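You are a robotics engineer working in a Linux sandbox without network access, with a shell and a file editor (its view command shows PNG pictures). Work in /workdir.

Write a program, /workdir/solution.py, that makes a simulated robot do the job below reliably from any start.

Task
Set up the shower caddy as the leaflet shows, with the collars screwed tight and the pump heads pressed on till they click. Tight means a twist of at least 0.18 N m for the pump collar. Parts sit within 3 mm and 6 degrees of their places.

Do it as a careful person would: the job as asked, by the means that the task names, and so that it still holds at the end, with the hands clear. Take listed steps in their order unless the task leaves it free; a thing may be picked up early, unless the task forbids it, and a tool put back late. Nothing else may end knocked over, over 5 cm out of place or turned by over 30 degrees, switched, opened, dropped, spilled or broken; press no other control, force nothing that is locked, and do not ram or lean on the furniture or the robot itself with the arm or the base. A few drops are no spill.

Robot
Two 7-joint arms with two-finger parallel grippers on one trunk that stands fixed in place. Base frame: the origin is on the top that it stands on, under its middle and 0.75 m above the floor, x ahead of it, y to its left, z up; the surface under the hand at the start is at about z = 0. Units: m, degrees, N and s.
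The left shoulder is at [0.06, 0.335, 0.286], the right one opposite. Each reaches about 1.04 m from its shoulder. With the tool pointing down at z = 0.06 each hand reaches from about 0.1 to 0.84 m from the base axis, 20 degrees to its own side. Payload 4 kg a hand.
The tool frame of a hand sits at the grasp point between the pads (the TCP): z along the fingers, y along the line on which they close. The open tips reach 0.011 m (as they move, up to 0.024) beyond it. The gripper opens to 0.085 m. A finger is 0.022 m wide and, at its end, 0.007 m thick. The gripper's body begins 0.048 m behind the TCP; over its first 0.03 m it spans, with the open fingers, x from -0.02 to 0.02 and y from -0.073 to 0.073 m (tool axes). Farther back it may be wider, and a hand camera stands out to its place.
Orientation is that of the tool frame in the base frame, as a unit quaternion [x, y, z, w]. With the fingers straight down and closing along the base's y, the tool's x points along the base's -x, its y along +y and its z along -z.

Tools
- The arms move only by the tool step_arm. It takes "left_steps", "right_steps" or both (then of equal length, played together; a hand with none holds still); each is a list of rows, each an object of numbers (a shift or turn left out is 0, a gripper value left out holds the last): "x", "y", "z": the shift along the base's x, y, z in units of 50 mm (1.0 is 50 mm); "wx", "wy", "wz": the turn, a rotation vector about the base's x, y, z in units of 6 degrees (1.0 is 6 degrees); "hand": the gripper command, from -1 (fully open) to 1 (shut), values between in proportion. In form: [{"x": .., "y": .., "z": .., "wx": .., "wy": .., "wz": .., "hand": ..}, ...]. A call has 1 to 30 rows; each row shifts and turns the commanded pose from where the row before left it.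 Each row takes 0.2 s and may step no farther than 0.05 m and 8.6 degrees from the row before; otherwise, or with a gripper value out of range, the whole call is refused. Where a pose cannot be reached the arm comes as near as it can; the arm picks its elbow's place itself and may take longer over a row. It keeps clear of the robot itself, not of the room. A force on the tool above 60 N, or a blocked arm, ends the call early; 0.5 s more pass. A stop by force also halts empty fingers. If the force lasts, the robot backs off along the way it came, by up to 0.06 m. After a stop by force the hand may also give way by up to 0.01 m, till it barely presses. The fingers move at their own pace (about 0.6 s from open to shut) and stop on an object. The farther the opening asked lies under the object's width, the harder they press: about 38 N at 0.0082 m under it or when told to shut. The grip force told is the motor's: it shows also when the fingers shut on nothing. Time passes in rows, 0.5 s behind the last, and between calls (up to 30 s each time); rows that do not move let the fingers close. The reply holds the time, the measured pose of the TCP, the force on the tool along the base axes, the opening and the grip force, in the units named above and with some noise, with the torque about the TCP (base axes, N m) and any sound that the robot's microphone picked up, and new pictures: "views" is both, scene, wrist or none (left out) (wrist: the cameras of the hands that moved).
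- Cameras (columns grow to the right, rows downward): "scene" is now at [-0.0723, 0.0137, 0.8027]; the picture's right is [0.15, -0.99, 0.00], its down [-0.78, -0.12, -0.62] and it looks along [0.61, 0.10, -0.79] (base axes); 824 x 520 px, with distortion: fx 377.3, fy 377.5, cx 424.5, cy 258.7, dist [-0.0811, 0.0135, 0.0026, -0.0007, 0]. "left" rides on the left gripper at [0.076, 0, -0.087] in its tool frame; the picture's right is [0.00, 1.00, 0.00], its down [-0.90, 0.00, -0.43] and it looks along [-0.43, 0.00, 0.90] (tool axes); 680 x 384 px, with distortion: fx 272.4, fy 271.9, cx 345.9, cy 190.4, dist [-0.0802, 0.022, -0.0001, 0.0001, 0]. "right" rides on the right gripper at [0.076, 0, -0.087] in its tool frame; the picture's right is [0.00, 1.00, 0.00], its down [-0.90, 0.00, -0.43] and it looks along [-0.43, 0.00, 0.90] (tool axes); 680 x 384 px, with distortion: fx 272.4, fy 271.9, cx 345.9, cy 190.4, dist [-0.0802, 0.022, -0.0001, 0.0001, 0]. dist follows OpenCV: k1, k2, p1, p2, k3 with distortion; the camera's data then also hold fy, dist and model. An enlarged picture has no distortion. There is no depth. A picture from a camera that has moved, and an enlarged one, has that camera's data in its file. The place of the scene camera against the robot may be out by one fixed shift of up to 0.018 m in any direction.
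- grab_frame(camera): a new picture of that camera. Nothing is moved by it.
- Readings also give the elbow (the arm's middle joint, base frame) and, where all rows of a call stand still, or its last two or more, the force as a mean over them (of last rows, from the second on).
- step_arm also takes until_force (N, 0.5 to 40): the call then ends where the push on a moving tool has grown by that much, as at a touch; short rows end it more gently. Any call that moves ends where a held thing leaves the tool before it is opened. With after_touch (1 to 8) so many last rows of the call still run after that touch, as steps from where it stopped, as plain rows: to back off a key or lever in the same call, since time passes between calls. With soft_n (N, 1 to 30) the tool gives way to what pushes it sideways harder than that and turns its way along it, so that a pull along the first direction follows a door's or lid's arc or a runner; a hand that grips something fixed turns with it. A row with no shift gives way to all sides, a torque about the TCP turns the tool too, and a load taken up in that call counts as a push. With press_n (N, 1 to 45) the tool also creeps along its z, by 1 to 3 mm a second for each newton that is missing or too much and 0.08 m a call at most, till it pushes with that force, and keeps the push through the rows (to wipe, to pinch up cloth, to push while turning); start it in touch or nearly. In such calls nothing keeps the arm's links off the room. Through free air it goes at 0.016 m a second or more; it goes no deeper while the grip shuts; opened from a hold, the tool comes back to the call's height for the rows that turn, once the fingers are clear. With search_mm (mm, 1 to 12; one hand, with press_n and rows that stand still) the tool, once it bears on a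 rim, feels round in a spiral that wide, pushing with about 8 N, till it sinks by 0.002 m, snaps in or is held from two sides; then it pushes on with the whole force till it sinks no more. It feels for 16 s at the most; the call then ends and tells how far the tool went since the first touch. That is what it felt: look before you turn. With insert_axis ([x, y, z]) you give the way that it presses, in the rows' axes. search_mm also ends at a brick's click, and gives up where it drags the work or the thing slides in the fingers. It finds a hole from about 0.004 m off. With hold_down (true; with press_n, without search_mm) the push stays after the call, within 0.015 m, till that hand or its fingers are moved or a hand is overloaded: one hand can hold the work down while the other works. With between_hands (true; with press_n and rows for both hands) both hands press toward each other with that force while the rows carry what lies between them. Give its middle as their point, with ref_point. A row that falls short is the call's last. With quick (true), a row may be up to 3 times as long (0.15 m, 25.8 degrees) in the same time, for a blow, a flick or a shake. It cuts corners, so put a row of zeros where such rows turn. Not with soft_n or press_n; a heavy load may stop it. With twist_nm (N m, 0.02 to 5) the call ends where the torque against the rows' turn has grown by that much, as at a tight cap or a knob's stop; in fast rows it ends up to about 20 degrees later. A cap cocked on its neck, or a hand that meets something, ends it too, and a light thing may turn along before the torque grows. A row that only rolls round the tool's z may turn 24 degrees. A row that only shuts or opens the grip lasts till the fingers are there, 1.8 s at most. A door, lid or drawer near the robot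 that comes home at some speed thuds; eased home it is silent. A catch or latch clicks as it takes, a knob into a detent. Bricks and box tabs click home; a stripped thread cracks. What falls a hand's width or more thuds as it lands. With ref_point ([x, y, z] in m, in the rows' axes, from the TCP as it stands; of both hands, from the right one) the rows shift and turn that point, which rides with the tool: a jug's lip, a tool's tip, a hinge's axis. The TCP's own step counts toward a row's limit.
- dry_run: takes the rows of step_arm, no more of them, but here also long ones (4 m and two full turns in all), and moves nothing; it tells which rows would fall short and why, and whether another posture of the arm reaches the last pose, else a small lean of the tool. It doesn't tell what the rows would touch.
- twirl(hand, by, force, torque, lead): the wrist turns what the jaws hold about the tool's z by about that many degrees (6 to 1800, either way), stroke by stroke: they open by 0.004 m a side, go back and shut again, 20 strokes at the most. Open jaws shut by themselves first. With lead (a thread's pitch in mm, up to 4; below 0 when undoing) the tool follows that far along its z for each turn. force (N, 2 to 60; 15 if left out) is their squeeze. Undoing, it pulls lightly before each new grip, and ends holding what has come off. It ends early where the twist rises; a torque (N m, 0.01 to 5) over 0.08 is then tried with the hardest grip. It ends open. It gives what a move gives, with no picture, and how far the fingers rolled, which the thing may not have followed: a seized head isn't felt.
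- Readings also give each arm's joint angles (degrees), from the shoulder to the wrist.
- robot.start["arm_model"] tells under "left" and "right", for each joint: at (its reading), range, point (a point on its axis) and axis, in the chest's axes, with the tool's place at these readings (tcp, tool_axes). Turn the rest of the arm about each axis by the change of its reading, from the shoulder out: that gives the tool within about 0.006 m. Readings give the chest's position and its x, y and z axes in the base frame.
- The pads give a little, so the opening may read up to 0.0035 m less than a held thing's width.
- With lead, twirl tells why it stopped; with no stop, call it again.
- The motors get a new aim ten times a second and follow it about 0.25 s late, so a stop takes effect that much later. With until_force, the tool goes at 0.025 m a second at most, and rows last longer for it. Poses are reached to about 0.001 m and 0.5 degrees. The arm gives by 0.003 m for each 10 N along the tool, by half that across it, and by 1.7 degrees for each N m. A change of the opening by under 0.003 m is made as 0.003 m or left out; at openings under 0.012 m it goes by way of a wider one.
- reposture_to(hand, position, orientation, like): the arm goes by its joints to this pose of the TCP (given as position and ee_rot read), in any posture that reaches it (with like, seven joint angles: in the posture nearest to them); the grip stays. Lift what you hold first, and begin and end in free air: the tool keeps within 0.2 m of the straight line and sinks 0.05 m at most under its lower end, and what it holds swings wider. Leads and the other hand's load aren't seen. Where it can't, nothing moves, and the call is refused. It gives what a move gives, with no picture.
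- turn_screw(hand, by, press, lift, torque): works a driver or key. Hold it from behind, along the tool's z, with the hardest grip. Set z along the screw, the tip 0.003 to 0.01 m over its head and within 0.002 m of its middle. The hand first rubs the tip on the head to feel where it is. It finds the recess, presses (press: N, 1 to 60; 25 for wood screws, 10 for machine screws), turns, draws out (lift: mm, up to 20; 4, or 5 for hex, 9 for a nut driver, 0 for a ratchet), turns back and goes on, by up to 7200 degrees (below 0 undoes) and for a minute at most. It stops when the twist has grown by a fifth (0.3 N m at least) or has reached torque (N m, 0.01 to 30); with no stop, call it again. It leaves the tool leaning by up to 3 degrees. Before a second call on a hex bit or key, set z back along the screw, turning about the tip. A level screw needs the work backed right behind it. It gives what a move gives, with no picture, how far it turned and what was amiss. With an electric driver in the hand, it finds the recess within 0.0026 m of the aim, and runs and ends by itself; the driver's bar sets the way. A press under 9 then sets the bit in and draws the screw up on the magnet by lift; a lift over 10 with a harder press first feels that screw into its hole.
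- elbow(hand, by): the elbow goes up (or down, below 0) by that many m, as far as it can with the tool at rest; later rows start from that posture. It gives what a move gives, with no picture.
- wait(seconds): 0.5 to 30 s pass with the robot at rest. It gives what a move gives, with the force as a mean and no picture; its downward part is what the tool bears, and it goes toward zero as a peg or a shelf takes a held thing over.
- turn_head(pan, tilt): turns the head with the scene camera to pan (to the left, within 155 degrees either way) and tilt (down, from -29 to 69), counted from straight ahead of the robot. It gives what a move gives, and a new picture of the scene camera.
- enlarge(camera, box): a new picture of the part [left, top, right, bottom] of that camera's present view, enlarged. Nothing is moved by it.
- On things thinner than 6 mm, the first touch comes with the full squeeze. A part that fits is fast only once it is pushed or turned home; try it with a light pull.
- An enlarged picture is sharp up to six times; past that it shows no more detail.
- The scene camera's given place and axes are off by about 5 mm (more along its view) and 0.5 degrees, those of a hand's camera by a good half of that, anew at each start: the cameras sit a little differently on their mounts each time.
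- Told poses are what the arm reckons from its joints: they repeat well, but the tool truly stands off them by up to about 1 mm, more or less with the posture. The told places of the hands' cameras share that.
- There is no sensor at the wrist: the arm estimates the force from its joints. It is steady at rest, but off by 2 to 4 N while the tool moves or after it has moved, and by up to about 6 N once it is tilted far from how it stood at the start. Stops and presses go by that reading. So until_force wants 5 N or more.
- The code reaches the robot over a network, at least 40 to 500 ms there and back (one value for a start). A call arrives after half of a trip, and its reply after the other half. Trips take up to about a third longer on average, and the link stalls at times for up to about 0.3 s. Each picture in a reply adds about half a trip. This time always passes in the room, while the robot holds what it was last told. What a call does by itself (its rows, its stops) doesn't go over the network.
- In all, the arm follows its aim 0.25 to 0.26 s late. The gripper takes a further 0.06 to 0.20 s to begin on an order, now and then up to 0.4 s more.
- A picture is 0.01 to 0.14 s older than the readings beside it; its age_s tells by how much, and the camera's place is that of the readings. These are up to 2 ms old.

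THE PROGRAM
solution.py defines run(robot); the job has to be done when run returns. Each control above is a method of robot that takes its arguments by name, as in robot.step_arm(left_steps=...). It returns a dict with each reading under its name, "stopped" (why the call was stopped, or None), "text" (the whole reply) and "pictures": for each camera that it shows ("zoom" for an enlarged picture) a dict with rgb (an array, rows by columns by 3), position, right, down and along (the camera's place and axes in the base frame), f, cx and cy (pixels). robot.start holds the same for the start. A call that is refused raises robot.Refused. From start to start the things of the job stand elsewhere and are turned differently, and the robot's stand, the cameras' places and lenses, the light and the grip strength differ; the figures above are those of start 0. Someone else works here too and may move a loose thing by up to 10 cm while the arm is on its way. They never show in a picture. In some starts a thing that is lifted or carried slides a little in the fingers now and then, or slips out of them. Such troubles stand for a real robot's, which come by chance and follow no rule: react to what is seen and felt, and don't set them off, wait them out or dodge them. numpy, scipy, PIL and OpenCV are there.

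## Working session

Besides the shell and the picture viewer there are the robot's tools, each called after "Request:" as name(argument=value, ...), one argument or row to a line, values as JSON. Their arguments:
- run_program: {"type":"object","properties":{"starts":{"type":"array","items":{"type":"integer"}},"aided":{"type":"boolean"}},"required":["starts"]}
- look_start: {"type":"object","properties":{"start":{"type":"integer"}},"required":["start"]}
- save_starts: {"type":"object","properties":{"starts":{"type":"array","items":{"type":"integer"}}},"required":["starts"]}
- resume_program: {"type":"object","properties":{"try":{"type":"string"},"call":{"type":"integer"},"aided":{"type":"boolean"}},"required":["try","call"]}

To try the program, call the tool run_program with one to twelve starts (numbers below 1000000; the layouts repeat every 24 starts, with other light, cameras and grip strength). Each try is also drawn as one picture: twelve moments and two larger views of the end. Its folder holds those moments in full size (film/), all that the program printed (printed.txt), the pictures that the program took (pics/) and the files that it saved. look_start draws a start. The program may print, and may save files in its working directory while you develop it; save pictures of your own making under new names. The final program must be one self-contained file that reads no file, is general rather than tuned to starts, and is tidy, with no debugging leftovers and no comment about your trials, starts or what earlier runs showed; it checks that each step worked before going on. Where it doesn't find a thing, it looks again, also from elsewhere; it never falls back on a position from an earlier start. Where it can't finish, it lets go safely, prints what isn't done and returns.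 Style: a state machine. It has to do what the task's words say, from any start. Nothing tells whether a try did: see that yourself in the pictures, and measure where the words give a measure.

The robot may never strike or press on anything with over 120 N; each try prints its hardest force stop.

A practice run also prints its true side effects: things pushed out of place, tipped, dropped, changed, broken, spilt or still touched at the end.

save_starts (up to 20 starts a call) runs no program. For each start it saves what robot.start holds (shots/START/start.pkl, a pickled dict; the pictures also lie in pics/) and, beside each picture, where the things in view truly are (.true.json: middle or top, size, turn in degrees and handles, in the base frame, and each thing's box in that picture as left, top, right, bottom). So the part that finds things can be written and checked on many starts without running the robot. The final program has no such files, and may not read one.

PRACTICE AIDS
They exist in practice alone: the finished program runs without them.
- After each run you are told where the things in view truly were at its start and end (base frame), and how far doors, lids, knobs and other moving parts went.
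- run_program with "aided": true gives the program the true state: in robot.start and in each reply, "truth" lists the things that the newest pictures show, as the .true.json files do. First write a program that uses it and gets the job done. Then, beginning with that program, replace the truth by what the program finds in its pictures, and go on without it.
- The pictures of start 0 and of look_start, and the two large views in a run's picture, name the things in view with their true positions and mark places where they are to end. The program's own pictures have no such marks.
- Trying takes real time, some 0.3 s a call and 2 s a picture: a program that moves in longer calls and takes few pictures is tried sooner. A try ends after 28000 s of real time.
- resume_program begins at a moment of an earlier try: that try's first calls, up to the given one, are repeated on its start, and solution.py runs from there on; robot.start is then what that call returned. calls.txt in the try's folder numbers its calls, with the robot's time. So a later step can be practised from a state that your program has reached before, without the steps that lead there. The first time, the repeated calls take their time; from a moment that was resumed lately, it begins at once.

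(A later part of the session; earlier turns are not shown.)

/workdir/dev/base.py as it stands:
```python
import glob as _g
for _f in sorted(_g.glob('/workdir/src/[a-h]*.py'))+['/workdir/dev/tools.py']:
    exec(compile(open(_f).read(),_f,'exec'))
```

```bash
cd /workdir && cut -c1-210 runs/041_start125/log.txt | head -150; wc -l runs/041_start125/log.txt; cat dev/resume2.py; cat dev/hook.py
```

```text
[0 0s] STATE survey
[4 861s]   held head #[3, 4] firm p0.57 loose p0.67 [4.0, 0.1, -3.0] [3.6, -1.2, -0.7] SLID (0.62:1.4/0.69:1.0) TRUE[3.0, 1.6, -2.2] t1 y-38.0
[6 866s]   look [0.54, 0.02, 0.17] #6 eye [0.58, -0.23, 0.26] 16s
[8 868s]   look [0.54, 0.02, 0.17] #8 eye [0.49, -0.23, 0.26] 6s
[9 872s]   held head #[3, 4, 6, 8] firm p0.64 loose p0.65 [0.4, 0.8, 1.1] [0.5, -0.4, -0.2] firm (0.68:1.4/0.35:0.9/0.67:1.2/0.66:1.3) TRUE[0.8, -1.3, 1.6] t1 y-38.0
[9 872s]   sight caddy #[3] d[-1.0, 0.5, -0.3] r[-0.0, -0.0, 0.0] p0.79 (0.79:0.4) c0.03 TRUE[1.7, 0.5, -1.0] t0 y-39.0
[9 872s]   sight purple bottle #[3] d[0.5, 0.2, 0.0] r[-0.1, -0.0, 0.6] p0.85 (0.85:0.6) c0.62 TRUE[1.9, 0.1, 0.3] t0 y52.0
[12 876s]   held head #[11, 12] firm p0.58 loose p0.68 [3.3, -1.2, -4.2] [3.3, -2.2, -0.8] SLID (0.64:1.4/0.66:1.0) TRUE[2.8, 1.7, -2.4] t1 y-39.0
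[14 883s]   look [0.54, 0.02, 0.17] #14 eye [0.41, -0.19, 0.25] 19s
[16 887s]   look [0.54, 0.02, 0.17] #16 eye [0.58, -0.22, 0.26] 9s
[17 890s]   held head #[11, 12, 14, 16] firm p0.56 loose p0.57 [0.0, -0.5, -0.3] [-0.0, -1.2, -0.1] firm (0.68:1.4/0.40:0.9/0.42:1.7/0.63:1.2) TRUE[0.7, -1.4, 1.4] t1 y-39.0
[17 890s]   sight caddy #[11] d[0.7, 0.1, -0.5] r[-0.0, 0.0, 0.0] p0.81 (0.81:0.6) c0.38 TRUE[1.0, 0.4, -0.8] t0 y-39.0
[17 890s]   sight purple bottle #[11] d[0.2, 0.2, 0.0] r[-0.1, -0.0, 0.6] p0.84 (0.84:0.6) c0.72 TRUE[1.5, -0.0, 0.3] t0 y52.0
[18 894s]   feel met=False tool [544.5, 30.3, 186.7] y-129.1 t179.5 part [543.8, 30.0, 157.4] y-129.1 t0.1 F[0.1, -0.6, 1.0]
[19 896s]     step_arm left {'until_force': 6} stopped in row 4 (left hand): FORCE as the tool got F [0.7, -0.4, 0.2] w 0.0232
[19 896s]   feel met=True tool [546.1, 31.0, 181.8] y-129.1 t179.5 part [545.4, 30.7, 152.5] y-129.1 t0.1 F[0.7, -0.4, 0.2]
[20 898s]   push (18, 1) {} tool [545.9, 31.0, 181.7] y-129.1 t179.7 part [545.5, 30.7, 152.3] y-129.1 t0.5 F[0.8, 1.9, 17.8] M[-0.13, 0.39, -0.01] w0.0232 TRUE[5.4, -3.4, 3.0] t10 y-17.0
[21 899s]   push (22, 1) {} tool [545.9, 31.1, 181.6] y-129.1 t179.5 part [545.5, 30.8, 152.2] y-129.1 t0.6 F[0.5, 1.5, 22.0] M[-0.17, 0.46, -0.01] w0.0232 TRUE[5.3, -3.5, 3.1] t10 y-17.0
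[22 901s]   push (26, 1) {} tool [546.2, 29.9, 180.6] y-129.1 t179.2 part [546.0, 29.5, 151.2] y-129.1 t0.9 F[1.2, -0.8, 24.5] M[0.03, 0.22, -0.05] w0.0232 TRUE[5.0, -2.2, 3.1] t6 y-19.0
[23 902s]   push (30, 1) {} tool [546.2, 29.8, 180.6] y-129.1 t179.1 part [546.1, 29.4, 151.2] y-129.1 t1.1 F[0.7, 0.4, 29.9] M[0.04, 0.29, -0.05] w0.0232 TRUE[4.9, -2.1, 3.1] t6 y-19.0
[24 904s]   push (34, 1) {} tool [547.9, 28.1, 177.2] y-129.1 t178.7 part [547.9, 27.5, 147.9] y-129.1 t1.4 F[3.8, -4.0, 31.9] M[0.08, 0.09, 0.12] w0.0229 TRUE[3.1, -1.3, 5.5] t6 y-21.0
[25 906s]   push (38, 1) {} tool [547.9, 28.0, 177.0] y-129.1 t178.4 part [548.0, 27.3, 147.7] y-129.1 t1.7 F[3.3, -3.6, 37.8] M[0.13, 0.16, 0.13] w0.0229 TRUE[3.0, -1.1, 5.7] t7 y-21.0
[26 907s]   push (42, 1) {} tool [548.1, 28.2, 172.8] y-129.1 t178.5 part [548.2, 27.6, 143.5] y-129.1 t1.7 F[4.1, -3.3, 36.1] M[0.05, 0.17, 0.02] w0.0229 TRUE[2.8, -1.4, 9.9] t7 y-22.0
[27 909s]   push (2, 1.8, 0.18) {} tool [545.7, 30.3, 173.3] y-129.1 t179.7 part [545.0, 30.1, 144.0] y-129.1 t0.1 F[1.3, -2.4, 2.7] M[0.19, 0.14, 0.11] w0.0229 TRUE[2.7, -0.8, 9.4] t8 y-22.0
[28 911s]   grip 0.04 w=0.04
[31 912s]   sight head #[30, 31] d[3.7, 0.2, 0.4] r[6.0, -0.6, 20.9] p0.48 (0.59:1.5/0.34:1.3) c0.27 TRUE[0.3, -1.8, 5.0] t8 y-22.0
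[31 912s] STATE press
[33 919s]     step_arm left {'until_force': 6} stopped in row 8 (left hand): FORCE as the tool got F [1.0, -1.0, 1.8] w 0.002
[33 919s]   feel met=True tool [544.9, 31.1, 197.5] y-39.3 t179.9 part  F[1.0, -1.0, 1.8]
[34 922s]   push (30, 2) {} tool [543.3, 30.8, 196.5] y-39.3 t179.4 part  F[-4.9, 1.0, 30.3] M[0.37, 0.22, -0.07] w0.0
[35 924s]   push (45, 2) {} tool [543.5, 30.6, 196.3] y-39.3 t178.8 part  F[-7.4, 4.3, 46.5] M[0.33, 0.29, -0.1] w0.0
[36 927s]   push (45, 2) {} tool [543.4, 30.7, 196.3] y-39.3 t178.7 part  F[-7.3, 4.3, 46.7] M[0.32, 0.31, -0.1] w0.0
[37 929s]   push (2, 1.8, 0.18) {} tool [545.0, 29.9, 197.1] y-39.3 t179.8 part  F[-0.8, -1.1, 2.0] M[0.08, 0.1, -0.16] w0.0
[38 930s]     step_arm left {} stopped in row 4 (left hand): the held thing left the tool; the commanded pose is now the measured one F [-0.5, -0.9, -0.4] w 0.002
[39 932s] SETBACK head in press : it does not click
[39 932s] STATE recover
[41 932s]   sight head #[40, 41] d[0.7, -1.9, 0.1] r[5.4, 3.2, 18.6] p0.46 (0.61:1.5/0.28:1.4) c0.32 TRUE[4.2, -1.0, 4.8] t10 y-22.0
[41 932s] STATE press
[43 936s]     step_arm left {'until_force': 6} stopped in row 8 (left hand): FORCE as the tool got F [-0.2, -0.1, 0.8] w 0.002
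[43 936s]   feel met=True tool [544.5, 30.6, 197.8] y-39.3 t179.5 part  F[-0.2, -0.1, 0.8]
[44 938s]   push (30, 2) {} tool [545.1, 29.6, 197.4] y-39.3 t178.6 part  F[-1.3, 1.2, 30.4] M[0.03, 0.37, 0.03] w0.0
[45 941s]   push (45, 2) {} tool [551.5, 26.1, 194.3] y-39.3 t176.5 part  F[6.9, -6.8, 43.8] M[0.12, -0.13, 0.06] w0.0
[46 943s]   push (45, 2) {} tool [551.8, 25.8, 194.1] y-39.3 t176.3 part  F[9.1, -7.8, 44.2] M[0.0, -0.09, 0.06] w0.0
[47 946s]   push (2, 1.8, 0.18) {} tool [546.1, 29.7, 196.3] y-39.3 t179.7 part  F[1.6, -0.6, 2.5] M[0.04, 0.08, -0.1] w0.0
[48 947s]     step_arm left {} stopped in row 4 (left hand): the held thing left the tool; the commanded pose is now the measured one F [0.5, -1.3, -1.3] w 0.002
[49 948s] SETBACK head in press : it does not click
[49 948s] STATE recover
[51 948s]   sight head #[50, 51] d[1.1, -0.6, -0.4] r[4.2, -0.3, 24.1] p0.27 (0.24:1.5/0.28:1.5) c0.04 UNFIT TRUE[6.3, -2.2, -2.6] t54 y-10.0
[53 951s]   look [0.54, 0.02, 0.16] #53 eye [0.41, -0.02, 0.36] 3s
[55 956s]   look [0.54, 0.02, 0.16] #55 eye [0.6, 0.14, 0.36] 4s
[58 961s]   look [0.54, 0.02, 0.16] #58 eye [0.5, 0.22, 0.3] 4s
[59 961s]   note head [544.7, 29.9, 151.9] y-114.3 t52.6 p0.70 c0.52 s2.14 TRUE[2.1, 0.9, -0.9] t54 y-10.0
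[60 961s]   sight caddy #[56, 58, 60] d[0.2, -0.7, 0.1] r[0.1, 0.1, 0.0] p0.79 (0.79:0.9/0.58:0.1/0.79:1.5) c0.23 TRUE[0.8, 1.2, -1.3] t0 y-39.0
[60 961s] SETBACK head in check : it does not sit in its place
[60 961s] STATE recover
[60 961s] STATE take_stock
[64 968s]   sight caddy #[62, 63, 64] d[0.3, 0.1, -0.2] r[0.0, 0.0, -0.0] p0.82 (0.81:1.6/0.79:1.0/0.85:0.8) c0.20 TRUE[0.5, 1.0, -1.0] t0 y-39.0
[64 968s]   sight collar #[62, 63, 64] d[0.0, -0.0, -0.5] r[-0.1, 2.1, 0.0] p0.66 (0.64:1.3/0.00:0.0/0.65:0.6) c-0.10
[64 968s]   sight collar #[62, 63, 64] d[-0.0, -0.1, -0.6] r[0.2, 3.2, 0.0] p0.73 (0.70:1.2/0.00:0.0/0.72:1.2) c-0.10 TRUE[-0.5, 0.6, 0.9] t0 y13.0
[64 968s]   sight head #[62, 63, 64] d[0.6, -0.3, 0.1] r[-0.4, -0.3, -0.5] p0.74 (0.75:1.6/0.66:0.8/0.00:0.0) c0.30
[64 968s]   sight head #[62, 63, 64] d[0.1, -0.2, -0.1] r[0.5, -0.9, 0.6] p0.79 (0.74:1.8/0.00:0.0/0.80:1.1) c0.56 TRUE[1.9, 1.0, -0.7] t54 y-10.0
[64 968s]   sight head #[62, 63, 64] d[0.5, 0.7, 0.1] r[0.5, -0.0, -0.2] p0.72 (0.00:0.0/0.72:1.6/0.00:0.0) c0.31
[64 968s]   sight teal plate #[62, 63, 64] d[-0.5, 0.1, -0.2] r[0.5, 0.7, 0.5] p0.76 (0.73:1.3/0.00:0.0/0.74:1.3) c0.53 TRUE[0.4, 0.8, 0.1] t0 y135.0
[64 968s]   sight purple plate #[62, 63, 64] d[-0.3, -0.1, -0.1] r[0.1, 0.5, 0.4] p0.75 (0.72:1.2/0.00:0.0/0.73:1.3) c0.13 TRUE[0.2, 0.9, 0.0] t0 y135.0
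[64 968s]   sight orange plate #[62, 63, 64] d[-0.4, -0.0, -0.1] r[0.1, 0.6, 0.4] p0.73 (0.72:1.3/0.00:0.0/0.71:1.3) c0.76 TRUE[0.3, 0.8, 0.1] t0 y135.0
[64 968s]   sight dish #[62, 63, 64] d[0.2, 0.2, -0.1] r[0.1, -0.2, -0.1] p0.84 (0.81:1.3/0.00:0.0/0.84:1.9) c0.31 TRUE[0.4, 1.1, 0.0] t0 y135.0
[64 968s]   sight grid #[62, 63, 64] d[0.2, -0.4, -0.2] r[-0.1, 0.1, -0.1] p0.79 (0.78:1.2/0.00:0.0/0.80:1.2) c0.72 TRUE[0.9, 0.6, 0.6] t0 y135.0
[64 968s]   sight soap #[62, 63, 64] d[-0.2, 0.1, -0.0] r[-1.9, 0.0, -0.6] p0.72 (0.70:1.2/0.00:0.0/0.69:1.2) c0.66 TRUE[2.0, -0.7, -0.0] t0 y135.0
[64 968s]   sight brush #[62, 63, 64] d[0.2, 0.8, 0.3] r[0.1, -0.1, 0.2] p0.66 (0.00:0.0/0.66:1.5/0.00:0.0) c0.73 TRUE[0.7, 0.8, -0.2] t0 y-29.0
[64 968s] == head right cost 3.8 lean 42 w 24 open 0.04/0.04 from [544.7, 29.9, 151.9] y-114.3 t52.6 cpu 0s real 1463s
[68 976s]   sight head #[67, 68] d[1.4, -0.6, -1.6] r[0.8, -0.3, 0.3] p0.75 (0.70:1.4/0.75:1.7) c0.54 TRUE[0.6, 1.5, 0.9] t54 y-10.0
[69 980s]   feel met=False tool [559.2, 12.7, 166.2] y17.3 t123.6 part  F[0.2, 0.4, -0.9]
[70 981s]   grip 0 w=0.0235
[76 988s]   held head #[75, 76] firm p0.57 loose p0.72 [2.0, -0.1, -5.2] [4.2, -6.0, 3.6] SLID (0.72:0.8/0.00:0.0) TRUE[1.7, 2.0, -3.6] t2 y-40.0
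[78 992s]   look [0.54, 0.02, 0.17] #78 eye [0.68, 0.14, 0.36] 7s
[80 996s]   look [0.54, 0.02, 0.17] #80 eye [0.66, 0.24, 0.26] 5s
[81 999s]   held head #[75, 76, 78, 80] firm p0.39 loose p0.63 [1.8, -0.5, -2.4] [4.2, -1.6, 2.9] SLID (0.68:0.8/0.00:0.0/0.50:0.9/0.61:0.7) TRUE[1.0, 1.2, -0.7] t2 y-40.0
[81 999s]   sight caddy #[75] d[-0.0, -0.3, -0.3] r[0.0, 0.0, 0.1] p0.63 (0.63:0.2) c0.38 TRUE[0.5, 1.4, -0.9] t0 y-39.0
[81 999s]   sight purple bottle #[75] d[0.7, 1.6, 0.0] r[-0.0, 0.0, -0.1] p0.26 (0.26:0.1) c0.28 UNFIT TRUE[11.6, -8.3, 8.3] t29 y51.0
[84 1003s]   held head #[83, 84] firm p0.70 loose p0.75 [0.9, -0.3, -0.4] [1.3, 0.7, 2.0] firm (0.70:0.8/0.00:0.0) TRUE[0.4, 1.1, -1.2] t4 y-40.0
[84 1003s]   sight caddy #[83] d[0.2, 0.2, -0.2] r[0.0, 0.0, -0.0] p0.73 (0.73:0.3) c0.20 TRUE[0.3, 1.1, -1.1] t0 y-39.0
[84 1003s]   sight purple bottle #[83] d[0.2, 1.0, -0.0] r[-0.0, 0.0, -0.0] p0.19 (0.19:0.1) c0.00 UNFIT TRUE[11.9, -8.0, 8.3] t29 y51.0
[85 1006s]   feel met=False tool [536.5, 29.1, 180.7] y30.1 t136.1 part [544.1, 30.7, 158.0] y-129.3 t0.3 F[0.9, 1.1, 1.4]
[86 1008s]   feel met=False tool [538.2, 29.7, 169.2] y29.9 t136.5 part [545.6, 31.3, 146.5] y-129.2 t0.2 F[1.0, 1.5, 1.5]
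[87 1009s]   push (18, 1) {} tool [535.7, 27.6, 146.0] y29.8 t136.5 part [543.1, 29.3, 123.3] y-129.2 t0.3 F[0.6, 0.6, 1.9] M[-0.13, 0.4, -0.1] w0.0235 TRUE[0.6, 1.1, -1.0] t4 y-41.0
[88 1012s]   push (2, 1.8, 0.18) {} tool [535.9, 27.8, 145.8] y30.0 t136.5 part [543.3, 29.5, 123.1] y-129.1 t0.3 F[1.0, -1.0, 1.8] M[0.02, 0.46, 0.03] w0.0235 TRUE[0.4, 0.9, -0.8] t4 y-41.0
[89 1013s]   grip 0.04 w=0.0403
[92 1015s]   sight head #[91, 92] d[2.1, -0.8, 0.6] r[-1.1, 1.5, 0.7] p0.26 (0.26:1.4/0.00:0.0) c-0.60 UNFIT
[94 1018s]   look [0.54, 0.02, 0.16] #94 eye [0.63, 0.02, 0.39] 3s
[96 1021s]   look [0.54, 0.02, 0.16] #96 eye [0.45, 0.17, 0.33] 3s
[99 1028s]   look [0.54, 0.02, 0.16] #99 eye [0.57, -0.15, 0.33] 6s
[100 1028s]   note head [519.5, 22.8, 95.6] y-43.1 t17.6 p0.22 c0.06 s0.57
[101 1028s]   sight caddy #[97, 99, 101] d[0.1, -0.1, -0.6] r[0.0, 0.0, -0.1] p0.76 (0.72:0.5/0.64:0.1/0.77:1.6) c0.26 TRUE[0.2, 1.2, -0.6] t0 y-39.0
[101 1028s] SETBACK head in check : it does not sit in its place
[101 1028s] STATE recover
[101 1028s] STATE take_stock
[103 1037s]     reposture_to right {}  F [0.2, -0.4, -0.2] w 0.0853
[106 1037s]   sight caddy #[104, 105, 106] d[-0.2, 0.1, -0.3] r[0.0, 0.0, 0.0] p0.79 (0.78:1.6/0.76:1.0/0.83:0.8) c0.18 TRUE[0.5, 1.1, -1.0] t0 y-39.0
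[106 1037s]   sight collar #[104, 105, 106] d[-1.2, -0.3, -1.3] r[0.7, -0.1, -0.0] p0.21 (0.24:1.2/0.00:0.0/0.13:0.5) c-0.46 UNFIT
[106 1037s]   sight collar #[104, 105, 106] d[1.0, 0.4, 1.0] r[-3.8, 0.9, -0.0] p0.30 (0.28:1.3/0.00:0.0/0.31:1.3) c-0.10 UNFIT TRUE[4.8, -3.5, 0.3] t4 y12.0
[106 1037s]   sight head #[104, 105, 106] d[0.4, -0.1, -0.1] r[-0.7, -0.3, -1.4] p0.83 (0.82:1.6/0.77:0.8/0.00:0.0) c0.19
[106 1037s]   sight head #[104, 105, 106] d[0.5, 0.6, 0.1] r[0.4, -0.0, -0.3] p0.73 (0.00:0.0/0.73:1.6/0.00:0.0) c0.30
[106 1037s]   sight teal plate #[104, 105, 106] d[-0.5, -0.0, -0.1] r[0.4, 0.6, 0.4] p0.77 (0.74:1.3/0.00:0.0/0.75:1.3) c0.50 TRUE[0.5, 0.9, 0.1] t0 y135.0
[106 1037s]   sight purple plate #[104, 105, 106] d[-0.3, -0.2, -0.1] r[0.1, 0.5, 0.4] p0.75 (0.72:1.2/0.00:0.0/0.73:1.3) c0.07 TRUE[0.2, 1.0, 0.0] t0 y135.0
[106 1037s]   sight orange plate #[104, 105, 106] d[-0.4, -0.1, -0.1] r[0.1, 0.6, 0.4] p0.74 (0.71:1.3/0.00:0.0/0.73:1.3) c0.78 TRUE[0.3, 0.9, 0.1] t0 y135.0
[106 1037s]   sight dish #[104, 105, 106] d[0.2, 0.1, -0.1] r[0.1, -0.2, -0.1] p0.84 (0.81:1.3/0.00:0.0/0.84:1.9) c0.16 TRUE[0.4, 1.1, 0.0] t0 y135.0
[106 1037s]   sight grid #[104, 105, 106] d[0.2, -0.5, -0.2] r[-0.1, 0.1, -0.1] p0.79 (0.78:1.2/0.00:0.0/0.80:1.2) c0.69 TRUE[0.9, 0.7, 0.6] t0 y135.0
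[106 1037s]   sight soap #[104, 105, 106] d[-0.2, 0.0, -0.0] r[-1.9, -0.1, -0.5] p0.71 (0.69:1.2/0.00:0.0/0.69:1.2) c0.65 TRUE[2.0, -0.6, -0.0] t0 y135.0
[106 1037s]   sight brush #[104, 105, 106] d[0.2, 0.7, 0.3] r[0.2, -0.1, 0.3] p0.66 (0.00:0.0/0.66:1.5/0.00:0.0) c0.71 TRUE[0.7, 0.9, -0.2] t0 y-29.0
[108 1043s]   look [0.52, 0.01, 0.11] #108 eye [0.52, 0.01, 0.35] 5s
[110 1046s]   look [0.52, 0.01, 0.11] #110 eye [0.44, -0.13, 0.28] 3s
[114 1056s]   look [0.52, 0.01, 0.11] #114 eye [0.34, 0.08, 0.25] 9s
[115 1056s]   note head [526.9, -9.8, 35.1] y-57.4 t14.6 p0.23 c0.79 s1.34
[118 1064s]   note head [518.0, 7.5, 27.6] y115.7 t31.7 p0.32 c0.63 s1.92
[120 1073s]   look [0.51, 0.02, 0.04] #120 eye [0.38, 0.06, 0.24] 7s
[122 1078s]   look [0.51, 0.02, 0.04] #122 eye [0.6, -0.14, 0.21] 5s
[126 1088s]   look [0.51, 0.02, 0.04] #126 eye [0.32, -0.05, 0.18] 9s
[127 1088s]   note head [511.7, -4.4, 28.5] y123.3 t52.4 p0.34 c0.75 s1.93
[129 1094s]   look [0.45, 0.16, 0.03] #129 eye [0.46, 0.14, 0.41] 5s
[130 1094s]   note head [622.1, -60.9, 37.9] y72.3 t64.8 p0.62 c0.46 s1.00
[132 1101s]   look [0.63, -0.05, 0.03] #132 eye [0.64, -0.04, 0.28] 6s
[136 1107s]   look [0.63, -0.05, 0.03] #136 eye [0.54, -0.2, 0.21] 5s
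[140 1116s]   look [0.63, -0.05, 0.03] #140 eye [0.76, -0.16, 0.2] 9s
[141 1116s]   note head [646.8, -46.9, 28.3] y-148.1 t11.6 p0.26 c0.34 s1.09
[143 1120s]   look [0.55, -0.19, 0.03] #143 eye [0.62, -0.13, 0.4] 3s
[144 1120s]   note head [518.3, 65.0, 38.3] y-123.5 t32.3 p0.62 c0.77 s1.97 TRUE[1.9, 0.4, 2.2] t37 y-31.0
[147 1129s]   look [0.51, 0.05, 0.04] #147 eye [0.58, 0.17, 0.24] 8s
[149 1130s]   look [0.51, 0.05, 0.04] #149 eye [0.6, 0.2, 0.21] 2s
[150 1130s]   note head [518.2, 65.1, 38.7] y-124.5 t34.0 p0.56 c0.69 s2.10 TRUE[1.9, 0.3, 2.1] t37 y-31.0
[150 1130s]   SOUGHT head True 115s
[152 1130s]   sight collar #[151, 152] d[-1.0, 0.0, -2.1] r[2.5, 1.8, -0.0] p0.20 (0.10:1.2/0.28:1.3) c-0.57 UNFIT
[154 1136s]   look [0.54, 0.03, 0.11] #154 eye [0.67, 0.03, 0.31] 3s
[156 1138s]   look [0.54, 0.03, 0.11] #156 eye [0.52, 0.16, 0.32] 3s
[157 1138s]   note collar [554.7, 33.2, 142.2] y37.3 t145.8 p0.32 c-0.49 s-0.17
[158 1138s]   sight caddy #[154, 156, 158] d[-0.5, -0.1, 0.3] r[0.0, 0.1, 0.0] p0.76 (0.70:0.4/0.67:0.4/0.78:1.6) c0.28 TRUE[0.9, 1.2, -1.5] t0 y-39.0
[160 1144s]   look [0.6, -0.02, 0.11] #160 eye [0.62, 0.02, 0.36] 4s
[161 1144s]   sight collar #[160, 161] d[-0.7, 0.2, 0.6] r[-0.8, 1.1, -0.0] p0.27 (0.25:1.1/0.28:1.3) c-0.24 UNFIT TRUE[7.0, -2.8, 0.7] t4 y12.0
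[163 1150s]   look [0.6, -0.02, 0.11] #163 eye [0.47, -0.02, 0.32] 5s
[166 1158s]   look [0.6, -0.02, 0.11] #166 eye [0.57, 0.15, 0.28] 8s
[167 1158s]   note collar [605.8, -19.1, 107.9] y-153.8 t8.5 p0.47 c-0.04 s0.30
[168 1158s]   sight caddy #[163, 166, 168] d[0.7, -0.5, 0.1] r[-0.2, -0.2, -0.2] p0.68 (0.34:0.3/0.54:0.2/0.77:1.2) c0.03 TRUE[0.3, 1.6, -1.3] t0 y-39.0
[168 1158s] == head right cost 1.1 lean 0 w 24 open 0.04/0.04 from [330.1, 223.1, 21.9] y44.1 t0.0 cpu 2s real 1729s
[170 1170s]     elbow right {'by': 0.04386498667818228}  F [-0.8, 1.1, 0.4] w 0.0397
[174 1172s]   sight head #[173, 174] d[0.9, 1.9, 0.1] r[0.1, -0.2, 0.0] p0.67 (0.77:1.5/0.42:0.7) c0.55
[175 1176s]   feel met=False tool [330.6, 225.0, 50.4] y-135.8 t180.0 part  F[1.6, 1.6, 0.7]
[176 1177s]   grip 0 w=0.0235
[182 1188s]   held head #[181, 182] firm p0.61 loose p0.70 [-1.8, 0.7, 0.3] [2.4, 0.0, 1.6] SLID (0.69:1.3/0.64:0.9)
[182 1188s]   sight caddy #[181] d[0.2, 0.1, -0.2] r[0.0, 0.0, 0.1] p0.44 (0.44:0.3) c-0.05 TRUE[0.0, 1.5, -1.0] t0 y-39.0
[182 1188s]   sight purple bottle #[181] d[0.1, -0.3, -0.0] r[0.0, 0.0, 0.0] p0.10 (0.10:0.2) c0.50 UNFIT TRUE[11.6, -6.4, 8.3] t29 y51.0
[185 1190s]   held head #[184, 185] firm p0.70 loose p0.71 [0.1, -0.4, 0.1] [-0.1, -0.2, 0.1] firm (0.71:1.3/0.63:0.9)
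745 runs/041_start125/log.txt


import pickle as _pk, json as _js
def _pic(path):
    d = _js.load(open(path + '.json')); d['rgb'] = cv2.imread(path + '.png')[..., ::-1].copy(); return d
_CASE = {}
def _restore(s):
    name, w = _CASE['run'], s.world
    r = s.rig.robot.wait(seconds=0.5)
    for a in s.rig.arms: a.read(r)
    things, cams, sides = _pk.load(open(f'/workdir/scratch/state_{name}.pkl', 'rb'))
    for t, (p, u) in zip(w.fixtures + w.parts, things): t.pose, t.sure = p, u
    for c, (m, t) in zip([s.rig.scene] + [a.camera for a in s.rig.arms], cams): c.mount[:] = m; c.table = t
    w.tray.shape = tray_shape(); w.unknown = Solids(); w.table = Table.__new__(Table); w.table.sides = sides; s.surveyed = True
    first = sorted(__import__('glob').glob(f'/workdir/runs/{name}/pics/0[01]?_scene.png'))[1]
    w.first_view = View(_pic(first[:-4]), s.rig.scene, sum((a.solids_at(a.home) for a in s.rig.arms), s.rig.feet) + solids_of(w.parts))
    s.rig.overview(); heads = [p for p in w.parts if p.name == 'head']; pegs = [p.pose for p in heads]
    for st in s.steps[:_CASE['done']]:
        st.part = [p for p in s.loose_parts if p.name == st.kind.name][0]; w.placed.append(st.part)
        st.part.pose = w.caddy.pose @ st.seat; st.fast = bool(st.fastening); st.done = st.part.sure = True
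    s.step = s.steps[_CASE['done']]; s.part = part = [p for p in s.loose_parts if p.name == s.step.kind.name][0]
    if 'peg' in _CASE: heads[2].pose = pegs[_CASE['peg']]
    del s.steps[_CASE['until']:]; s.inspect = lambda: State.FINISH
    arm = s.rig.arms[_CASE['arm']]
    if _CASE.get('lost'):
        arm.load, arm.hold, arm.held_width = part, at(z=28) @ frame(rotation=DOWN), 0.0225; part.pose = arm.tool @ arm.hold
        return State.RECOVER
    goals = raised(s.seat, s.step.drop) @ s.step.kind.symmetries
    grip, goal = min(((g, goal) for g in s.step.kind.grips for goal in goals), key=lambda x: arm.error(raised(x[1] @ x[0].tool, s.step.entry)))
    arm.load, arm.hold, arm.held_width = part, inverse(grip.tool), arm.width; part.pose = arm.tool @ arm.hold
    leave = Station(0, arm, grip, goal @ grip.tool, round(grip.width + 0.016, 3), grip.depth + 0.008, s.step.entry)
    s.move = Plan(0, part, grip.tool, leave, leave)
    return State.ALIGN
_init = Job.__init__
def _ji(s, robot):
    cases = eval(open('/workdir/scratch/cases.txt').read())
    _CASE.update(min(cases, key=lambda c: abs(c['t'] - robot.start['t']))); name = _CASE['run']
    robot.start = _pk.load(open(f'/workdir/shots/{int(name.split("start")[1]) % 24}/start.pkl', 'rb')); _init(s, robot)
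    for a in s.rig.arms: a.lens = View(_pic(f'/workdir/runs/{name}/pics/000_{a.name}'), a.camera)
Job.__init__ = _ji
Job.survey = _restore


# ---- development logging (not part of the final program)
import pickle as _pickle, time as _time, traceback as _tb
_LOG = open('log.txt', 'w'); _REC = []; _ST = dict(n=0, t=0, truth=None, t0=_time.time())
def _log(*a):
    print(f"[{_ST['n']} {_ST['t']:.0f}s]", *a, file=_LOG, flush=True)
def _p(p):
    return 'None' if p is None else f"{(p[:3,3]*1000).round(1).tolist()} y{heading(p[:3,0]):.1f} t{angle_between(p[:3,2],Z):.1f}"
def _r(v, k=1): return np.round(v, k).tolist()
class _Spy:
    def __init__(s, robot): s._r = robot; s.start = robot.start; s.Refused = robot.Refused
    def __getattr__(s, name):
        f = getattr(s._r, name)
        def call(**k):
            try: r = f(**k)
            except s._r.Refused as e:
                _log('REFUSED', name, e); raise
            _ST['last'] = r; _ST['n'] += 1; _ST['t'] = r.get('t', _ST['t'])
            for pic in r.get('pictures', {}).values(): pic['n'] = _ST['n']
            if r.get('truth'): _ST['truth'] = r['truth']
            extra = [l for l in r['text'].split('\n') if l and not l.startswith(('t:', 'left_', 'right_', 'chest', 'head pan', 'truth', 'left joints allow', 'right joints allow', 'stops so far'))] if name not in ('enlarge', 'grab_frame', 'turn_head') else []
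            if r.get('stopped') or extra or name in ('elbow', 'reposture_to'):
                h = k.get('hand') or ('left' if 'left_steps' in k else 'right')
                _log('   ', name, h, {a: b for a, b in k.items() if not a.endswith('steps') and a not in ('hand', 'position', 'orientation', 'like')}, '|'.join(extra).replace('the force on the tool changed by as much as was asked; the commanded pose now lies on the row\'s line, as far along', 'FORCE')[:600], 'F', r.get(h + '_ft_force'), 'w', r.get(h + '_width'))
            return r
        return call
_rd = Arm.read
def _read(s, reply):
    _rd(s, reply); s.force, s.moment = np.array(reply[s.name + '_ft_force']), np.array(reply[s.name + '_moment'])
Arm.read = _read
_view_init = View.__init__
def _vi(s, picture, camera, robot=Solids()):
    _view_init(s, picture, camera, robot); s.n = picture.get('n', 0)
    if s.n: _REC.append(('view', s.n, {k: v for k, v in picture.items() if k != 'rgb'}, robot.poses, robot.halves, robot.rounds, camera.mount, camera.table, id(camera), _ST['truth'], camera.slop))
View.__init__ = _vi
def _wrap(cls, name, after):
    f = getattr(cls, name)
    def g(s, *a, **k):
        t = _time.time(); r = f(s, *a, **k); after(s, r, _time.time() - t, *a, **k); return r
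    g.__name__ = name; setattr(cls, name, g)
def _truth(thing, pose=None):
    if not _ST['truth'] or thing.pose is None: return ''
    m = apply(thing.pose if pose is None else pose, thing.shape.middle)
    c = [t for t in _ST['truth'] if thing.name.split()[-1] == t['name'].split()[-1] and norm(np.array(t['centre']) - m) < 0.03]
    return f" TRUE{_r((np.array(c[0]['centre']) - m) * 1000)} t{c[0].get('tilt')} y{c[0].get('yaw')}" if c else ''
def _world(w): return [(t.name, None if t.pose is None else t.pose.copy()) for t in w.fixtures + w.parts]
def _sight(w, f, dt, thing, views, *a, **k):
    if 'quiet' in _ST: return _ST['quiet'].append(f)
    if thing.name == 'caddy' and a[0][0] == 5 and f.support < _ST['near'] + 0.08: return
    _ST['near'] = f.support
    d = difference(f.pose, thing.pose); sol = solids_of(w.others(thing))
    each = '/'.join('%.2f:%.1f' % edge_support(thing.shape, f.pose, [v], sol) for v in views)
    _log(f'  sight {thing.name} #{[v.n for v in views]} d{_r(d[:3]*1000)} r{_r(np.degrees(d[3:]))} p{f.support:.2f} ({each}) c{f.colour:.2f}{"" if f.fits else " UNFIT"}' + _truth(thing, f.pose))
    for v in views: _REC.append(('sight', v.n, thing.name, thing.pose.copy(), f.pose, [(t.name, t.pose.copy()) for t in w.others(thing)], a, k, [v.n for v in views]))
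_wrap(World, 'sight', _sight)
_wrap(World, 'note', lambda w, r, dt, part, f: _log(f'  note {part.name}', f and f'{_p(f.pose)} p{f.support:.2f} c{f.colour:.2f} s{f.score:.2f}' + _truth(part)))
_wrap(World, 'look', lambda w, r, dt, m, *a, **k: _log(f'  look {_r(m,2)} #{w.views and w.views[-1].n} eye {w.views and _r(w.views[-1].eye,2)} {dt:.0f}s'))
def _fix(w, r, dt):
    for t in w.fixtures: _log('  fixture', t.name, _p(t.pose), _truth(t))
    for c in [a.camera for a in w.rig.arms] + [w.rig.scene]: d = difference(c.mount, np.eye(4)); _log('  mount', _r(d[:3] * 1000), _r(np.degrees(d[3:]), 2))
_wrap(World, 'find_fixture', lambda w, f, dt, t, *a: _log(f'  fixfind {t.name}', f and f'{_p(f.pose)} p{f.support:.2f} {dt:.0f}s'))
_wrap(World, 'seek', lambda w, r, dt, part, *a: _log(f'  SOUGHT {part.name} {r} {dt:.0f}s'))
_wrap(Arm, 'step', lambda a, r, dt, rows, **k: k.get('until_force') == 12 and _log('  step', len(rows), _p(a.tool), 'F', a.force, 'M', a.moment, 'w', a.width))
_wrap(World, 'survey_fixtures', _fix); _wrap(World, 'survey_parts', _fix)
_wrap(Arm, 'feel', lambda a, r, dt, *x, **k: _log(f'  feel met={r} tool {_p(a.tool)} part {_p(a.load.pose) if a.load else ""} F{_r(a.force)}'))
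_wrap(Arm, 'grip', lambda a, r, dt, o: _log(f'  grip {o} w={a.width}'))
_wrap(Arm, 'push_down', lambda a, r, dt, *x, **k: _log(f'  push {x} {k} tool {_p(a.tool)} part {_p(a.load.pose) if a.load else ""} F{_r(a.force)} M{_r(a.moment,2)} w{a.width}' + (_truth(a.load) if a.load else '')))
_sl = World.fit_load
def _sight_load(w, arm, views, *a):
    _ST['quiet'] = []; before = arm.hold.copy(); part = arm.load; p0 = part.pose.copy(); f = _sl(w, arm, views, *a); q = _ST.pop('quiet')
    lo = q[-1]; dl = difference(inverse(arm.tool) @ lo.pose, before); sol = solids_of(w.others(part))
    each = '/'.join('%.2f:%.1f' % edge_support(part.shape, f.pose, [v], sol) for v in views)
    _log(f'  held {part.name} #{[v.n for v in views]} firm p{q[0].support:.2f} loose p{lo.support:.2f} {_r(dl[:3]*1000)} {_r(np.degrees(dl[3:]))} {"SLID" if f is lo else "firm"} ({each})' + _truth(part, f.pose))
    for v in views: _REC.append(('sight', v.n, part.name, p0, f.pose, [(t.name, t.pose.copy()) for t in w.others(part)], (), dict(tool=arm.tool.copy(), width=arm.width), [v.n for v in views]))
    return f
World.fit_load = _sight_load
_wrap(World, 'search_load', lambda w, f, dt, arm, views: _log(f'  turned? p{f.support:.2f} c{f.colour:.2f} {_r(np.degrees(difference(inverse(arm.tool) @ f.pose, arm.hold)[3:]))}'))
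def _mv(p):
    return f'{p.arm.name} cost {p.cost:.1f} lean {angle_between(p.take.grip.tool[:3,2],-Z):.0f} w {p.take.grip.width*1000:.0f} open {p.take.opening}/{p.leave.opening if p.leave else "PICKUP"}' + (' THEN ' + _mv(p.then) if p.then else '')
def _state(name):
    f = getattr(Job, name)
    def g(s):
        w = s.world; _ST['job'] = s
        _REC.append(('state', _ST['n'], name, _world(w), [(a.tool, a.joints, a.width) for a in s.rig.arms], w.table and w.table.sides, _ST.setdefault('all', list(s.steps)).index(s.step),
                     dict(sure=[t.sure for t in w.parts], steps=[(t.part and w.parts.index(t.part), t.fast, t.done) for t in _ST['all']], last=[t.last for t in w.parts], mounts=[(c.mount.copy(), c.table) for c in [s.rig.scene] + [a.camera for a in s.rig.arms]],
                          loads=[(a.load and w.parts.index(a.load), a.hold, a.held_width) for a in s.rig.arms])))
        if name not in ('choose', 'find', 'plan', 'approach', 'grasp', 'carry', 'align', 'lower', 'push', 'release', 'check'): _log('STATE', name)
        t = _time.process_time()
        try: r = f(s)
        except (Setback, ValueError) as e:
            _log('SETBACK', s.step.kind.name, 'in', name, ':', e if isinstance(e, Setback) else _tb.format_exc()); _pickle.dump(_REC, open('rec.pkl', 'wb')); raise
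        if name == 'plan' and r in (State.APPROACH, State.CARRY):
            _log(f'== {s.part.name} {_mv(s.move)} from {_p(s.part.pose)} cpu {_time.process_time()-t:.0f}s real {_time.time()-_ST["t0"]:.0f}s')
        return r
    g.__name__ = name; setattr(Job, name, g)
for _n in State:
    if _n is not State.DONE: _state(_n.name.lower())
_run = run
def run(robot):
    _REC.append(('start', {k: v for k, v in robot.start.items()}))
    try: _run(_Spy(robot))
    except BaseException:
        _log(_tb.format_exc()); print(_tb.format_exc()[-400:])
    finally:
        _log('END real', round(_time.time() - _ST['t0']), 'cpu', round(_time.process_time()), 'MB', __import__('resource').getrusage(0).ru_maxrss // 1024)
        _pickle.dump(_REC, open('rec.pkl', 'wb'))
```

```bash
cd /workdir && cat dev/replay.py | head -50; ls runs | cut -c1-3 | uniq | tr '\n' ' '; for d in runs/029_* runs/030_* runs/031_* runs/034_*; do ls $d/pics | wc -l; done | tr '\n' ' '; nproc; free -g
```

```text
exec(open('/workdir/dev/base.py').read())
import time,os
KINDS=make_kinds()
SH={k:v.shape for k,v in KINDS.items()}; SH.update(caddy=caddy_shape(),rack=rack_shape(),tray=tray_shape(),leaflet=leaflet_shape(),tub=tub_shape())
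class Run:
    def __init__(s,name):
        s.dir=glob.glob(f'/workdir/runs/{name}*')[0] if not os.path.isdir('/workdir/runs/'+name) else '/workdir/runs/'+name
        s.R=pickle.load(open(s.dir+'/rec.pkl','rb')); s.V={r[1]:r for r in s.R if r[0]=='view'}; s.cams={}
        s.files=sorted((p for p in glob.glob(s.dir+'/pics/*.png') if not os.path.basename(p).startswith('000')),key=lambda p:int(os.path.basename(p).split('_')[0]))
    def view(s,n):
        r=s.V[n]; f=s.files[sorted(s.V).index(n)]
        cam=s.cams.setdefault(r[8],Camera(r[6],r[7],r[10] if len(r)>10 else 0))
        if r[7] is not None: cam.table=r[7]
        v=View({**r[2],'rgb':cv2.imread(f)[...,::-1]},cam,Solids(r[3],r[4],r[5])); v.n=n; v.truth=r[9]
        if cam.table is None: cam.table=[q[7] for q in s.V.values() if q[8]==r[8]][-1]
        return v
    def sights(s,n): return [r for r in s.R if r[0]=='sight' and r[1]==n]
    def state(s,n): return [r for r in s.R if r[0]=='state' and r[1]<=n][-1]
def things(L): return [Thing(n,SH[n],None,p,True) for n,p in L if p is not None]
def overlay(run,n):
    v=run.view(n); im=v.rgb[...,::-1].copy()
    for r in run.sights(n): draw(v,[(SH[r[2]],r[4])],solids_of(things(r[5])),im=im)
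    return im
def show(ims,labels,cols=3,w=520):
    sheet([cv2.resize(i,None,fx=min(w/i.shape[1],w*0.72/i.shape[0]),fy=min(w/i.shape[1],w*0.72/i.shape[0]),interpolation=cv2.INTER_AREA) for i in ims],cols,'/workdir/scratch/o.png',1,labels)
if __name__=='__main__' and 'replay' in sys.argv[0]:
    ims=[];lab=[]
    for a in sys.argv[1:]:
        if '_' in a: run=Run(a)
        else: ims.append(overlay(run,int(a))); lab.append(a)
    show(ims,lab,3 if len(ims)>4 else 2,520 if len(ims)>4 else 680); print('ok')
002 004 005 006 007 008 009 010 011 012 013 014 015 016 017 018 019 020 021 022 023 024 025 026 027 028 029 030 031 032 033 034 035 036 037 038 039 040 041 370 360 372 446 454 356 332 336 570 384 340 332 324 384 392 336 352 316 364 308 320 320 344 324 786 316 358 356 2
               total        used        free      shared  buff/cache   available
Mem:               3           0           3           0           0           3
Swap:              0           0           0
```

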